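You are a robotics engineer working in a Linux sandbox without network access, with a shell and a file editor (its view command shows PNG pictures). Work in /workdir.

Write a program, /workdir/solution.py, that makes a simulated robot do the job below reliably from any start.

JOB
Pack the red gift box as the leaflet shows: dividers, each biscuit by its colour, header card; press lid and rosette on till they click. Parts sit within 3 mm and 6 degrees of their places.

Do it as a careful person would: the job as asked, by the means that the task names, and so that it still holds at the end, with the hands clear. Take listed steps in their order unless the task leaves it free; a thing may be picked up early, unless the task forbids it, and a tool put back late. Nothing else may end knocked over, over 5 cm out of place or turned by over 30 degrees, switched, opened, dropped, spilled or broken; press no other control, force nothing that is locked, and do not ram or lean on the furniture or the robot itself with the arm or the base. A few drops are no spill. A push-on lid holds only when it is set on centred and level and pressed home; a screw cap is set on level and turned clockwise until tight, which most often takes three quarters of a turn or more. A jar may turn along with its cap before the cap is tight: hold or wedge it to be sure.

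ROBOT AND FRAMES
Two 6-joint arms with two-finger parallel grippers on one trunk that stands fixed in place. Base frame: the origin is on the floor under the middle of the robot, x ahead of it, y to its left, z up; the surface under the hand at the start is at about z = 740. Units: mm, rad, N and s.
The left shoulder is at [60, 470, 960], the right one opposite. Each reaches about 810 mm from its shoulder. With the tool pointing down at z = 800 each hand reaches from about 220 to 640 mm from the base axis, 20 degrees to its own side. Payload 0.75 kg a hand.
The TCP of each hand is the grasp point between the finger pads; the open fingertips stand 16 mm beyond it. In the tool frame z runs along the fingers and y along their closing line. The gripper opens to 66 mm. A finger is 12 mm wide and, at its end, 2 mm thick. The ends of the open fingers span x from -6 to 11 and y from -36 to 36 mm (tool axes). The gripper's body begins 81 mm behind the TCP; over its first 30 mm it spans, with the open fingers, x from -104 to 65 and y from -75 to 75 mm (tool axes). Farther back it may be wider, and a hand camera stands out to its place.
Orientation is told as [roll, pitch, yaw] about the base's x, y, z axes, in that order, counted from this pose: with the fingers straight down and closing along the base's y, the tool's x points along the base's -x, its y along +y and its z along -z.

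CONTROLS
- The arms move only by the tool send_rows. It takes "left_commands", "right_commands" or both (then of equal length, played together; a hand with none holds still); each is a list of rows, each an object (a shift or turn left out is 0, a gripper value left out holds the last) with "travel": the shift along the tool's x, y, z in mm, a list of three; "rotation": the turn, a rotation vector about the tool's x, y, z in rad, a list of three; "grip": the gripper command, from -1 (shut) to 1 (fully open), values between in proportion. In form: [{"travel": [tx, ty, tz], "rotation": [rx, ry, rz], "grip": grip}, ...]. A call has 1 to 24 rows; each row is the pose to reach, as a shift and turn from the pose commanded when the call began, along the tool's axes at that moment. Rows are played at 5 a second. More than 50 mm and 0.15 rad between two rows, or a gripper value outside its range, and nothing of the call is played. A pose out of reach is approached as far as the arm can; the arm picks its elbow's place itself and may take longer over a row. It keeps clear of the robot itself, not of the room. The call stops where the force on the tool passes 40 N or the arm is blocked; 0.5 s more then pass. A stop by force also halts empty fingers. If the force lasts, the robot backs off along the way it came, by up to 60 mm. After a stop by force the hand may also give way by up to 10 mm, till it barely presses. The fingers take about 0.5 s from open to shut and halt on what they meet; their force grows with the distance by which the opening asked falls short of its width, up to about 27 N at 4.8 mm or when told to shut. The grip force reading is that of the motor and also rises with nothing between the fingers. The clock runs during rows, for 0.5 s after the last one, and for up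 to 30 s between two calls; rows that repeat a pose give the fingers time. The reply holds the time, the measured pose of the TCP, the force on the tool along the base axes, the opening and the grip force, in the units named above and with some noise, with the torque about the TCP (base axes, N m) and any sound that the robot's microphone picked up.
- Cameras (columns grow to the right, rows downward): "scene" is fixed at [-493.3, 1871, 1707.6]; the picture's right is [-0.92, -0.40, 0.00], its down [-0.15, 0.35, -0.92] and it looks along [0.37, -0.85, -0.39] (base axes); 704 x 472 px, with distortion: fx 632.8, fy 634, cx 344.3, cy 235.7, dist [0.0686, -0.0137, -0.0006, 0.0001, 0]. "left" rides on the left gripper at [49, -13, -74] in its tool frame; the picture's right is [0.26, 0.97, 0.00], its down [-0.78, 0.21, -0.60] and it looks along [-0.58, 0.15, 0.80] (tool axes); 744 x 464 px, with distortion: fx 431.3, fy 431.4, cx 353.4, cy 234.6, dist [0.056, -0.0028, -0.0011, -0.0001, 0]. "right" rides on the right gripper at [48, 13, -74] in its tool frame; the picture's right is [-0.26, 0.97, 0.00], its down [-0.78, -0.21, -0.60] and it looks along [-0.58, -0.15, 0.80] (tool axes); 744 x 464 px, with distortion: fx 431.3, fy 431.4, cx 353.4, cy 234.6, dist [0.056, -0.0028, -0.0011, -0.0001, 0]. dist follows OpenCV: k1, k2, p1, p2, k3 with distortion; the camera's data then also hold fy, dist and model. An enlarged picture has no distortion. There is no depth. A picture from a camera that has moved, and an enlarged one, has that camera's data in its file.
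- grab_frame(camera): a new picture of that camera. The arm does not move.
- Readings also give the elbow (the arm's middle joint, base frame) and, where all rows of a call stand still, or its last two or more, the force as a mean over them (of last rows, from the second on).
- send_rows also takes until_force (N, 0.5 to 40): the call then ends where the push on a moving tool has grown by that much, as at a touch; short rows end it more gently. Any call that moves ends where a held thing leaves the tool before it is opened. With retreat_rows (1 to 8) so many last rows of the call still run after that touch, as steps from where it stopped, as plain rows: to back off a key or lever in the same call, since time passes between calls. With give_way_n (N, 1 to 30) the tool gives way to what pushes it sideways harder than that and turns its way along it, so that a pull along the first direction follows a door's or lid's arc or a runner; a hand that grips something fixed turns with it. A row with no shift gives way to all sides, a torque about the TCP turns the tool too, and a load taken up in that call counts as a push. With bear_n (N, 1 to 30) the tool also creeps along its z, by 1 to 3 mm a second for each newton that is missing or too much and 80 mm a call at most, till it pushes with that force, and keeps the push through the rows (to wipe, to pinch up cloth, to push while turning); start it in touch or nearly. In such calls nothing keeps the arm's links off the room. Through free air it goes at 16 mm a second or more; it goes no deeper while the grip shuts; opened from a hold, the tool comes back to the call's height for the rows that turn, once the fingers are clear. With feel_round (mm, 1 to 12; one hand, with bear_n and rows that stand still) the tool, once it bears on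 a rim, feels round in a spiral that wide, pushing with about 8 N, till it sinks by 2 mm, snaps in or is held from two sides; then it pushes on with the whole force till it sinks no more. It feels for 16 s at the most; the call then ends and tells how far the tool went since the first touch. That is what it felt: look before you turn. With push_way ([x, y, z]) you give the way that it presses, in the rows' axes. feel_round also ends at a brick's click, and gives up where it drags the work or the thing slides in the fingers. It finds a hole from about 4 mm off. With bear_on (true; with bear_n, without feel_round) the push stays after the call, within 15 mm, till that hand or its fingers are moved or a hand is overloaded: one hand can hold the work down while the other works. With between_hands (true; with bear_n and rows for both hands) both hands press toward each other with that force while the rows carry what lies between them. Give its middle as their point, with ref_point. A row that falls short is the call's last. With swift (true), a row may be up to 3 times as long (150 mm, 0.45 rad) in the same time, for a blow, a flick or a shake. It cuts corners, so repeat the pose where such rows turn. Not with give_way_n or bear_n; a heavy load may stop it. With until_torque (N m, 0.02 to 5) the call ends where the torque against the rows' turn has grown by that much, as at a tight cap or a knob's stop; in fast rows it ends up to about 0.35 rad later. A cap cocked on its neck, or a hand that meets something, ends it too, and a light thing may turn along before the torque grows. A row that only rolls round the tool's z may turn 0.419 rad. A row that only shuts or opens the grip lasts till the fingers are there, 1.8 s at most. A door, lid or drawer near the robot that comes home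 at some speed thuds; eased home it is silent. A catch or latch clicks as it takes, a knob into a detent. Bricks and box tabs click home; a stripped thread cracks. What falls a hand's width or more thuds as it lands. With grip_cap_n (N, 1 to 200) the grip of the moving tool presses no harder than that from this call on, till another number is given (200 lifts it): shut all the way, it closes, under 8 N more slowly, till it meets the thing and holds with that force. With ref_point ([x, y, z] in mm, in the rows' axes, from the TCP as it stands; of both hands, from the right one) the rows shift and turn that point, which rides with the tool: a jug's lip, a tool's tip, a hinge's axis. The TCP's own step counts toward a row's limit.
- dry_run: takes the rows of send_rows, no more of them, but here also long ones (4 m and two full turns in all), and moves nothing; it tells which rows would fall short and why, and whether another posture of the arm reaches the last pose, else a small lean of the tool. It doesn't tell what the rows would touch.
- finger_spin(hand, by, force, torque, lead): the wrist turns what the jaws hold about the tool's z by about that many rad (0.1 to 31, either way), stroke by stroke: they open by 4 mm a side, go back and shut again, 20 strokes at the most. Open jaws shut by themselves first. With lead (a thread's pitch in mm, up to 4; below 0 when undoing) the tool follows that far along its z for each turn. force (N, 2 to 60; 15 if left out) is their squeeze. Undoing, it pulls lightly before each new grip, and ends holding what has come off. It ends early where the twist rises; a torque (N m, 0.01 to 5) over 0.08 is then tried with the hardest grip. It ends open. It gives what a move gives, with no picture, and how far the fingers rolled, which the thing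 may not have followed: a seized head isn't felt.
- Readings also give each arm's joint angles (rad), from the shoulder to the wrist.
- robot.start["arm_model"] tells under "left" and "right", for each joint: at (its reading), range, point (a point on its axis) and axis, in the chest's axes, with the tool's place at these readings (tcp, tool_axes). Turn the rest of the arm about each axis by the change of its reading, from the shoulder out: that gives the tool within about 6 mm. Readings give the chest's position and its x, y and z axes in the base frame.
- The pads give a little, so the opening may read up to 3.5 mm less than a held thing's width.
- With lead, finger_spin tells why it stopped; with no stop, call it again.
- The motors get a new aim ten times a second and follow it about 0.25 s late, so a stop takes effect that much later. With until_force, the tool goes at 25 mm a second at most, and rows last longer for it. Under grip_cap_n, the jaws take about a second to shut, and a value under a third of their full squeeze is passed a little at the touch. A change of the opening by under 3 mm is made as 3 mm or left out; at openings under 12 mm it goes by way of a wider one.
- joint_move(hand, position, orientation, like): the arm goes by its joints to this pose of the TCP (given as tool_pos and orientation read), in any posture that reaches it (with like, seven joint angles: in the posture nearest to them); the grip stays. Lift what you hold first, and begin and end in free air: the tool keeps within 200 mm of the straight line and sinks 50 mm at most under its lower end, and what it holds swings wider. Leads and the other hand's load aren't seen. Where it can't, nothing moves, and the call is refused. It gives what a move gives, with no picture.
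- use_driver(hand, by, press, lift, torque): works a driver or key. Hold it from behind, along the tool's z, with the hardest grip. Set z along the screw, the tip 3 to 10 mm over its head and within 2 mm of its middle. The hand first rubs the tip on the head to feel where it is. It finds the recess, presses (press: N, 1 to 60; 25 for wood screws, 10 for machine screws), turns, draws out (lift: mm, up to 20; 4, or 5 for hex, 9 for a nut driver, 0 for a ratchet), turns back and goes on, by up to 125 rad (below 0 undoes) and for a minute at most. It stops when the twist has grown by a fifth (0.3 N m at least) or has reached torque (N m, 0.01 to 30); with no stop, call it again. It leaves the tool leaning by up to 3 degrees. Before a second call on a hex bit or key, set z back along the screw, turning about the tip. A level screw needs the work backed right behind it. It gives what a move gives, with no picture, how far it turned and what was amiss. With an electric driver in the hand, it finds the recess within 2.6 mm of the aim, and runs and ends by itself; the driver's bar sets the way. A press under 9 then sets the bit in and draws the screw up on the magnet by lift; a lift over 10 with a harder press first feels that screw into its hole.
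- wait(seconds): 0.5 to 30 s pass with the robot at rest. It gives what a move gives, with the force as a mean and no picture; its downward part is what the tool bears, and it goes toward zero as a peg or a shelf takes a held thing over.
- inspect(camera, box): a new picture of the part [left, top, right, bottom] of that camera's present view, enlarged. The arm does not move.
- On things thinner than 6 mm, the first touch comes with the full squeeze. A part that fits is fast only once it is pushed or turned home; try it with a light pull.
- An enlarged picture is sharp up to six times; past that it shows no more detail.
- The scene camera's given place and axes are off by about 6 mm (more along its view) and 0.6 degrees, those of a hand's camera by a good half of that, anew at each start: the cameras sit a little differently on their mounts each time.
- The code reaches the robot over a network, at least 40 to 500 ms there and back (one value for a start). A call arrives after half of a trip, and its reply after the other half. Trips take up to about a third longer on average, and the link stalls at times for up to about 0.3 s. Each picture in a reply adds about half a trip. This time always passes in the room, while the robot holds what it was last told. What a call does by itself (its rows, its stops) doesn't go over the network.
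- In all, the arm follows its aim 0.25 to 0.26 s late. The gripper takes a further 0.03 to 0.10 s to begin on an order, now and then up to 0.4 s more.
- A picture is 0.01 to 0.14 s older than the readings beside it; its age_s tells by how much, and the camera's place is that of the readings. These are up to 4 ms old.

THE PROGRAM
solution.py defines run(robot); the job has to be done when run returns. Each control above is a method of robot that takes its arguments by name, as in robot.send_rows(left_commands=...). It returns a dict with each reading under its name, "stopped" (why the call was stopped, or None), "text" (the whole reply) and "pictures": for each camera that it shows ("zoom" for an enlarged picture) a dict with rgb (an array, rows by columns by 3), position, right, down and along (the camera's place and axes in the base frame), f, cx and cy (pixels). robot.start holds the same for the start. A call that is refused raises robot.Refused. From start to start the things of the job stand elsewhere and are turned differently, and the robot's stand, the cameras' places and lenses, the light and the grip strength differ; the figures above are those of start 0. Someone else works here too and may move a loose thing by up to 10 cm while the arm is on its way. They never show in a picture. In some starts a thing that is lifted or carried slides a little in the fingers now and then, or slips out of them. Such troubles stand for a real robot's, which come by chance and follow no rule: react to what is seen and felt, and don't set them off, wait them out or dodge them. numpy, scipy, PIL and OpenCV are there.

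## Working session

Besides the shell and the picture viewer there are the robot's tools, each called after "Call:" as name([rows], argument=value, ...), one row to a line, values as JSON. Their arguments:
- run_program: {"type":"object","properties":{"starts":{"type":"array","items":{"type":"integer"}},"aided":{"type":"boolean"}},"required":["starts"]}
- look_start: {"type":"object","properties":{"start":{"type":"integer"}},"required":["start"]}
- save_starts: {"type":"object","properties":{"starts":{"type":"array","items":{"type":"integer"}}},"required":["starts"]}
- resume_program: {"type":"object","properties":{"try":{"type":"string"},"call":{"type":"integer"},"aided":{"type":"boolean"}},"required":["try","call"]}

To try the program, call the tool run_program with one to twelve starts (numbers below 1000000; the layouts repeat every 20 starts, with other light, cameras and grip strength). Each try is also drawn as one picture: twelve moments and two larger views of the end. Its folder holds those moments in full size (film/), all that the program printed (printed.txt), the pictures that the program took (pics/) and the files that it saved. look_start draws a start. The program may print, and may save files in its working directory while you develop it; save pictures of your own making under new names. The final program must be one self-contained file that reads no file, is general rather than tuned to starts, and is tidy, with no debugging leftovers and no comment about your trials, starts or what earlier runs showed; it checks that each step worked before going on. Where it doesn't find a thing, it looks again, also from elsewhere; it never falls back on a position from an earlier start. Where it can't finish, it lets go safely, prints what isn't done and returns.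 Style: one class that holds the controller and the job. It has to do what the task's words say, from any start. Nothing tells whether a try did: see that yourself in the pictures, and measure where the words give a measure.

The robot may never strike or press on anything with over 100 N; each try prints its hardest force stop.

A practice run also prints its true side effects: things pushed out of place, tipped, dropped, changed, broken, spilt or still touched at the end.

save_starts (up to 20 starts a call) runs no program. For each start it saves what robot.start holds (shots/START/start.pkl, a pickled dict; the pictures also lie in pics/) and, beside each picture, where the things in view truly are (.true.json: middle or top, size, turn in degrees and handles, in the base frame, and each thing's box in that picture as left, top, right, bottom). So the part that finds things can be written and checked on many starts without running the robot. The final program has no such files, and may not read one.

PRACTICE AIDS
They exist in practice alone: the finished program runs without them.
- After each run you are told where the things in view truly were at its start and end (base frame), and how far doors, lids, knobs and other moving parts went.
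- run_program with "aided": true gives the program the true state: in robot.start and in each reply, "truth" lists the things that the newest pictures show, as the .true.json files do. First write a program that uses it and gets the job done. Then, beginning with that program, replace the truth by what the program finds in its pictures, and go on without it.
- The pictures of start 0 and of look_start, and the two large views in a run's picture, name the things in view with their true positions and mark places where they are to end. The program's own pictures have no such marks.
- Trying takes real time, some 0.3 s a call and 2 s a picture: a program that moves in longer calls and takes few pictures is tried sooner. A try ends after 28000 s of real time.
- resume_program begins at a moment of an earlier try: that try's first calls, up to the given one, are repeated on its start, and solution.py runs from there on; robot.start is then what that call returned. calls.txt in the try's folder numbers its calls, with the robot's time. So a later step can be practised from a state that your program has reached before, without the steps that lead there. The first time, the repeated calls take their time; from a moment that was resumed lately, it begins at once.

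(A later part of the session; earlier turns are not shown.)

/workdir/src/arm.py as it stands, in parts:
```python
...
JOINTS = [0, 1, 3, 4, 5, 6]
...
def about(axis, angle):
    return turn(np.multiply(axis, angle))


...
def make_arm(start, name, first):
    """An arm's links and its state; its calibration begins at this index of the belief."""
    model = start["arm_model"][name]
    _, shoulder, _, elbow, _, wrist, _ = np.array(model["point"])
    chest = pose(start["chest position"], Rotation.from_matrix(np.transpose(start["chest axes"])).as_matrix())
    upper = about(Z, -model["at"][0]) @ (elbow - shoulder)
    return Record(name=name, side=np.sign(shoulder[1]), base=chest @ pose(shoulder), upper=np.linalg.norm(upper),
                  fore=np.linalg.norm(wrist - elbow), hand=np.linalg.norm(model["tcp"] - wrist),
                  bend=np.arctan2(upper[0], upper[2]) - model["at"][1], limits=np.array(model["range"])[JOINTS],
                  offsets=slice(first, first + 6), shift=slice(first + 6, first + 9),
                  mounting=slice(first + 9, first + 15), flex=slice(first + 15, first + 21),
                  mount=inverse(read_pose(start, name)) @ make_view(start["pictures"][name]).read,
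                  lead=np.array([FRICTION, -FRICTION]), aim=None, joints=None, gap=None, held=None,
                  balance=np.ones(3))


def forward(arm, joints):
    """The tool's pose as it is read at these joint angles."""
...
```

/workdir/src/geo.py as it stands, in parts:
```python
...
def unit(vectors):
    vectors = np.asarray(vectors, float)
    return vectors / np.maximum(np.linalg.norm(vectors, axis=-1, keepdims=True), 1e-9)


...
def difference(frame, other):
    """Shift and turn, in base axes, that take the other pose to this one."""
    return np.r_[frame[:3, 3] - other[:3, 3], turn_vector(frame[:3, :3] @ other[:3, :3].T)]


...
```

```bash
cd /workdir && python - <<'E'
s=open('src/arm.py').read()
s=s.replace('''    upper = about(Z, -model["at"][0]) @ (elbow - shoulder)
''','''    upper, outward = elbow - shoulder, unit((wrist - shoulder) * (1, 1, 0))
''').replace("np.arctan2(upper[0], upper[2])","np.arctan2(upper @ outward, upper[2])")
open('src/arm.py','w').write(s)
E
cat > tmp/t.py <<'E'
import pickle,numpy as np
np.set_printoptions(precision=1,suppress=True,linewidth=200)
for s in (1,7):
  L=pickle.load(open(f'runs/008_start{s}/log.pkl','rb'))
  P=np.array([l[0][0] for l in L]);H=np.array([l[1] for l in L]);q,d,q1,q2=(np.array([l[i] for l in L])*1e3 for i in (2,3,4,5))
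  print('start',s)
  for j in range(6):
    for hold in (2,4):
      o=''
      for m in (-20,-8,-4,-2,-1,0,1,2,4,8,20):
        k=(abs(d[:,j]-m)<.01)&(H==hold)
        o+=' %3d:%5.1f±%.1f'%(m,np.mean((q1-q-d)[k,j]),np.std((q1-q-d)[k,j])) if k.any() else ' '*14
      print(j,hold,o)
  print('drift',np.std((q2-q1)[::5],0),np.mean((q2-q1)[::5],0))
E
python tmp/t.py 2>/dev/null
```

```text
start 1
0 2  -20:  0.1±1.6  -8:  1.0±0.4  -4: -1.1±1.9  -2: -0.1±0.7  -1: -0.2±0.9   0:  0.0±0.6   1:  0.4±1.1   2:  1.4±1.3   4: -0.0±0.9   8: -0.8±0.5  20:  1.1±1.4
0 4  -20: -0.5±0.6  -8:  0.4±1.3  -4:  0.1±1.1  -2: -1.4±1.4  -1: -0.8±0.8   0:  0.8±1.1   1:  0.3±1.1   2:  1.3±0.6   4:  0.5±1.5   8:  0.3±0.4  20:  0.9±2.4
1 2  -20:  3.6±4.8  -8: -0.7±2.9  -4:  3.4±1.0  -2: -2.5±3.3  -1: -2.6±2.3   0: -0.3±0.7   1:  1.8±1.5   2:  0.9±2.6   4:  3.0±2.2   8:  3.0±2.3  20: -1.3±3.3
1 4  -20: -1.8±5.9  -8:  0.7±5.5  -4: -2.3±2.6  -2: -4.7±5.7  -1: -3.6±3.3   0: -0.3±0.6   1:  2.6±1.8   2:  3.7±1.4   4:  2.8±2.6   8:  2.3±3.2  20:  3.9±0.6
2 2  -20:  2.3±3.9  -8:  1.9±0.0  -4:  0.9±3.2  -2:  1.0±1.4  -1: -0.1±1.6   0:  1.0±1.2   1: -0.2±0.4   2:  1.4±1.8   4:  3.1±4.0   8: -0.4±2.7  20: -0.5±1.5
2 4  -20:  0.3±2.3  -8: -0.7±0.8  -4: -1.3±0.7  -2: -1.7±2.9  -1:  0.1±1.8   0: -0.5±2.0   1:  1.0±2.1   2:  1.0±2.0   4:  1.5±2.3   8:  0.3±2.6  20: -1.1±3.1
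3 2  -20: -1.3±1.1  -8:  0.3±0.5  -4:  0.8±0.0  -2: -0.3±2.7  -1: -1.2±1.3   0:  0.3±1.2   1:  0.6±0.9   2:  0.2±1.7   4: -0.1±0.9   8:  0.6±0.7  20: -2.1±1.4
3 4  -20: -1.9±1.1  -8: -0.8±2.5  -4: -1.5±0.8  -2: -1.7±1.7  -1: -0.6±3.6   0:  0.1±1.8   1:  1.0±1.4   2:  1.4±2.2   4:  0.4±1.8   8: -0.2±1.2  20:  1.3±1.2
4 2  -20: -2.6±2.6  -8: -1.2±2.7  -4: -0.8±2.7  -2:  1.0±2.9  -1: -0.8±2.7   0: -0.2±2.5   1: -0.1±0.8   2:  1.0±2.0   4:  1.6±2.0   8:  0.5±2.5  20:  0.2±1.4
4 4  -20:  1.1±3.0  -8: -0.2±1.8  -4:  2.0±2.5  -2: -3.3±1.1  -1: -5.7±3.2   0:  0.5±2.8   1:  2.2±2.4   2:  0.9±2.9   4:  1.9±2.0   8:  1.6±3.7  20:  3.6±2.4
5 2  -20:  0.1±2.8  -8:  1.6±1.7  -4: -1.4±3.5  -2: -1.4±3.9  -1: -1.6±2.8   0:  1.2±1.9   1:  1.0±1.2   2:  0.9±0.9   4:  0.8±1.2   8: -0.5±1.2  20:  1.3±2.6
5 4  -20:  0.1±2.8  -8: -1.1±2.4  -4: -1.3±1.1  -2: -0.5±2.1  -1: -1.4±2.6   0: -1.8±1.5   1:  2.6±1.8   2:  1.4±1.8   4: -0.3±2.4   8:  1.0±2.6  20:  2.6±2.6
drift [0.6 0.8 2.1 0.9 2.8 1.1] [ 0.2 -0.5 -0.2 -0.6 -0.6  0.6]
start 7
0 2  -20: -0.7±1.6  -8: -1.5±2.3  -4: -0.6±1.0  -2: -0.2±1.2  -1: -1.4±0.8   0:  0.3±1.0   1:  0.9±1.3   2:  0.9±2.4   4: -0.5±1.3   8: -0.7±1.4  20: -1.8±1.6
0 4  -20: -0.2±0.1  -8: -0.1±0.8  -4: -1.3±2.0  -2: -1.0±0.9  -1: -0.1±0.8   0:  0.1±0.6   1:  0.8±1.2   2:  0.4±2.4   4:  0.5±2.5   8:  0.0±1.5  20:  0.2±1.2
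1 2  -20:  1.9±4.2  -8: -0.9±4.1  -4:  2.6±1.7  -2: -5.9±1.1  -1: -3.0±1.9   0:  0.3±0.7   1:  1.6±1.9   2:  0.7±3.0   4:  2.1±1.8   8:  1.2±2.1  20: -1.4±4.1
1 4  -20: -1.4±4.7  -8: -4.5±7.7  -4: -2.7±3.6  -2: -9.4±0.0  -1: -2.7±2.8   0: -0.1±0.8   1:  3.1±2.4   2:  3.6±1.1   4:  1.7±4.0   8:  2.6±4.1  20:  3.9±2.3
2 2  -20: -2.5±2.5  -8:  3.0±0.0  -4: -2.0±2.6  -2:  0.3±2.0  -1: -0.8±3.4   0:  0.0±0.8   1:  3.6±0.9   2:  3.7±3.9   4:  1.2±2.9   8:  1.2±3.0  20:  0.9±1.2
2 4  -20: -3.7±3.3  -8: -2.2±0.9  -4: -0.5±1.5  -2: -3.7±3.6  -1: -2.8±3.2   0: -0.8±2.7   1:  4.0±1.9   2:  4.1±1.7   4:  1.5±2.5   8:  1.1±2.3  20:  2.9±2.4
3 2  -20: -1.4±1.0  -8:  0.1±1.9  -4: -1.1±0.0  -2:  0.6±1.3  -1: -0.8±0.0   0:  0.1±1.5   1: -0.5±1.8   2: -0.1±1.6   4: -0.6±2.3   8:  1.7±1.4  20:  0.0±1.2
3 4  -20:  0.3±0.3  -8: -0.4±1.3  -4: -1.8±2.1  -2: -1.8±0.9  -1: -0.0±0.0   0:  0.3±1.2   1: -0.3±1.1   2: -0.0±1.7   4:  0.3±2.7   8: -1.6±1.5  20:  0.6±1.5
4 2  -20:  1.6±2.8  -8:  0.8±2.1  -4:  0.0±2.4  -2: -0.7±2.3  -1:  0.2±1.5   0:  2.6±3.7   1:  0.9±0.5   2:  0.5±2.4   4:  1.7±1.8   8:  1.0±3.0  20:  0.8±2.9
4 4  -20:  0.1±3.2  -8:  2.1±1.4  -4:  0.7±3.0  -2: -0.1±3.2  -1: -0.2±3.8   0:  0.5±2.1   1:  1.7±1.2   2: -1.2±1.5   4:  1.8±1.6   8:  0.7±2.5  20:  1.7±2.4
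5 2  -20: -2.4±1.3  -8:  1.1±3.0  -4: -2.3±3.0  -2: -1.1±2.4  -1: -2.4±3.3   0: -0.4±2.8   1:  1.1±2.4   2:  1.2±4.6   4: -0.2±3.1   8: -1.8±2.6  20: -0.6±3.1
5 4  -20: -1.6±3.0  -8:  1.2±1.4  -4: -1.9±2.1  -2:  0.5±1.5  -1: -1.6±2.5   0: -1.0±3.3   1:  0.6±3.2   2:  2.3±3.1   4: -0.4±4.4   8: -0.4±2.7  20:  2.2±2.6
drift [0.7 0.7 1.5 2.1 1.2 1.6] [-0.2 -0.5  0.1 -0.2 -0.5 -0.2]
```

```bash
cd /workdir && cat > tmp/t.py <<'E'
exec(open('tmp/dev.py').read()); exec(open('src/arm.py').read())
np.set_printoptions(precision=1,suppress=True,linewidth=200)
for s in (1,7):
  st=pickle.load(open(f'shots/{s}/start.pkl','rb')); a=make_arm(st,'right',0)
  L=pickle.load(open(f'runs/008_start{s}/log.pkl','rb'))
  D=np.array([difference(forward(a,l[5]),forward(a,l[4])) for l in L[::5]])*[1,1,1,1e3,1e3,1e3]
  print('drift cart',D.std(0).round(2).tolist()); 
  if s==1: print(D[:10].round(2).tolist())
  D=np.array([difference(forward(a,l[4]),forward(a,l[2]+l[3])) for l in L])*[1,1,1,1e3,1e3,1e3]
  print('err cart',D.std(0).round(2).tolist())
  D=np.array([l[5]-np.array(l[9])[JOINTS] for l in L])*1e3; print('ik-read',D.mean(0),D.std(0))
  if s==1:
    for l in L[30:48]: print(l[3]*1e3,(l[4]-l[2])*1e3,(np.array(l[9])[JOINTS]-l[8])*1e3)
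E
python tmp/t.py 2>/dev/null; tail -5 runs/008_start1/calls.txt
```

```text
drift cart [0.29, 0.29, 0.46, 1.35, 1.46, 0.53]
[[0.2, 0.4, 0.5, -0.0, 0.0, 0.0], [0.2, -0.1, 0.7, 0.0, -0.0, 0.0], [0.3, 0.4, 0.7, 2.0, -2.0, -0.01], [-0.2, -0.0, 0.2, -2.0, 0.01, 0.0], [0.1, 0.2, 0.4, 0.0, -2.0, 0.01], [0.2, 0.1, 0.3, -0.0, 0.0, -0.0], [-0.1, 0.2, 0.7, 0.03, -2.0, 0.0], [0.6, 0.6, -0.5, 2.95, -5.03, -0.0], [0.5, 0.4, -1.0, 3.02, -3.98, 0.09], [0.2, 0.1, 1.0, 1.99, -2.01, -2.0]]
err cart [0.74, 0.63, 1.53, 3.03, 4.13, 2.64]
ik-read [-0.2  0.4  0.3  0.7 -1.2  0.2] [0.7 0.9 1.2 0.9 1.1 1.1]
[ -4. -20.   2.   4.  -4.  -8.] [ -5.8 -12.4  -0.2   5.9  -1.8  -9.3] [-1.7 31.9  2.5  0.9  5.1 -1.8]
[-4.  4. 20.  0. -1.  2.] [-5.   9.7 18.  -1.5 -3.5  4.7] [-0.9 30.8  4.9 -0.6 -2.7  2.2]
[ -1. -20.  -1.   8.  -2.  -8.] [ -2.1 -17.2  -0.6   6.7  -4.3  -7.9] [ 0.1 29.1  4.  -0.  -0.2  0.5]
[ 8.  4. -1.  8.  4. 20.] [ 8.7  7.6 -4.4  7.8  4.8 24.6] [ 1.2 29.3  2.6  0.3  3.   4.4]
[-8.  0. -1.  8.  1. -1.] [-7.7 -0.1 -0.5  5.9 -1.  -4.2] [ 0.5 25.7  6.  -0.5 -0.8 -4.2]
[ 1.  8. -1.  1.  4. -1.] [ 0.5  5.1  0.8  3.9  6.1 -3.6] [ 0.2 22.9  7.4  0.6 -2.8 -4. ]
[  4.   0.  -4.   0.   4. -20.] [  3.8   0.8  -6.3  -1.4   4.  -20.8] [ 0.2 26.4  3.8 -0.7  1.  -1.4]
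[ -2.   8. -20.   4.   8.   4.] [ -5.3   5.9 -17.6   5.8  10.3   2.2] [-2.7 23.7  8.1  1.6  2.  -2.6]
[ 0. -0. -2.  4.  8.  8.] [-0.2 -0.8 -0.9  2.8  1.6 11.1] [ 0.7 25.8  6.7 -3.2 -5.3  1.2]
[ 1.  4. 20. -2. 20. -1.] [ 3.4  7.5 23.  -6.1 25.4 -1.5] [ 0.9 29.4  7.5 -3.   7.  -0.8]
[  8.   2.  -2.   2. -20.   1.] [  8.4   6.   -8.3   1.4 -13.3   2.7] [-0.5 29.   3.5 -0.9 -0.4  0.7]
[ -8.  -2. -20.  -0.  -1.   1.] [ -7.2  -1.1 -17.3  -1.8  -9.9   7.1] [ 0.1 27.5  6.9 -2.6 -6.6  4.8]
[-8. -8.  0.  8. -4. 20.] [-9.2 -1.9 -3.   8.5 -2.5 18.6] [-1.7 30.6  4.2 -0.8  1.3 -3.3]
[ 20.  -0.  20.  -2. -20.  -2.] [ 21.2  -0.5  13.4  -4.5 -17.   -4.6] [ 0.5 24.4 -0.8 -2.3  3.8 -1.9]
[-20.  -1.   2.  -8.   2.  -1.] [-21.1  -1.2   5.7  -9.4  -0.7  -0.6] [-1.7 25.9  8.8 -0.8 -1.2 -2.3]
[  2. -20.   1.  -8.   0. -20.] [  3.7 -14.2  -0.8 -13.2   3.7 -17.8] [ 1.4 31.1  2.1 -5.4  5.5  3.3]
[ 1.  4. -4. -4.  0. -8.] [  1.3   2.6  -4.3  -6.3   0.8 -11.1] [ 0.8 23.8  6.5 -3.1  1.4 -2.8]
[ 8. -4.  4.  2.  4.  1.] [ 8.5 -3.8  6.9  0.6  1.9  5.3] [ 0.5 27.2  8.8 -2.8 -0.4  4.3]
drift cart [0.42, 0.29, 0.4, 1.57, 1.88, 1.12]
err cart [0.75, 0.73, 1.59, 2.78, 3.54, 2.4]
ik-read [-0.5  0.1  0.4  0.6 -0.8 -0. ] [0.7 0.8 1.  0.9 1.1 1.1]
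142 255.9 s wait
143 257.5 s send_rows
144 259.1 s send_rows
145 260.8 s send_rows
146 262.5 s send_rows
```

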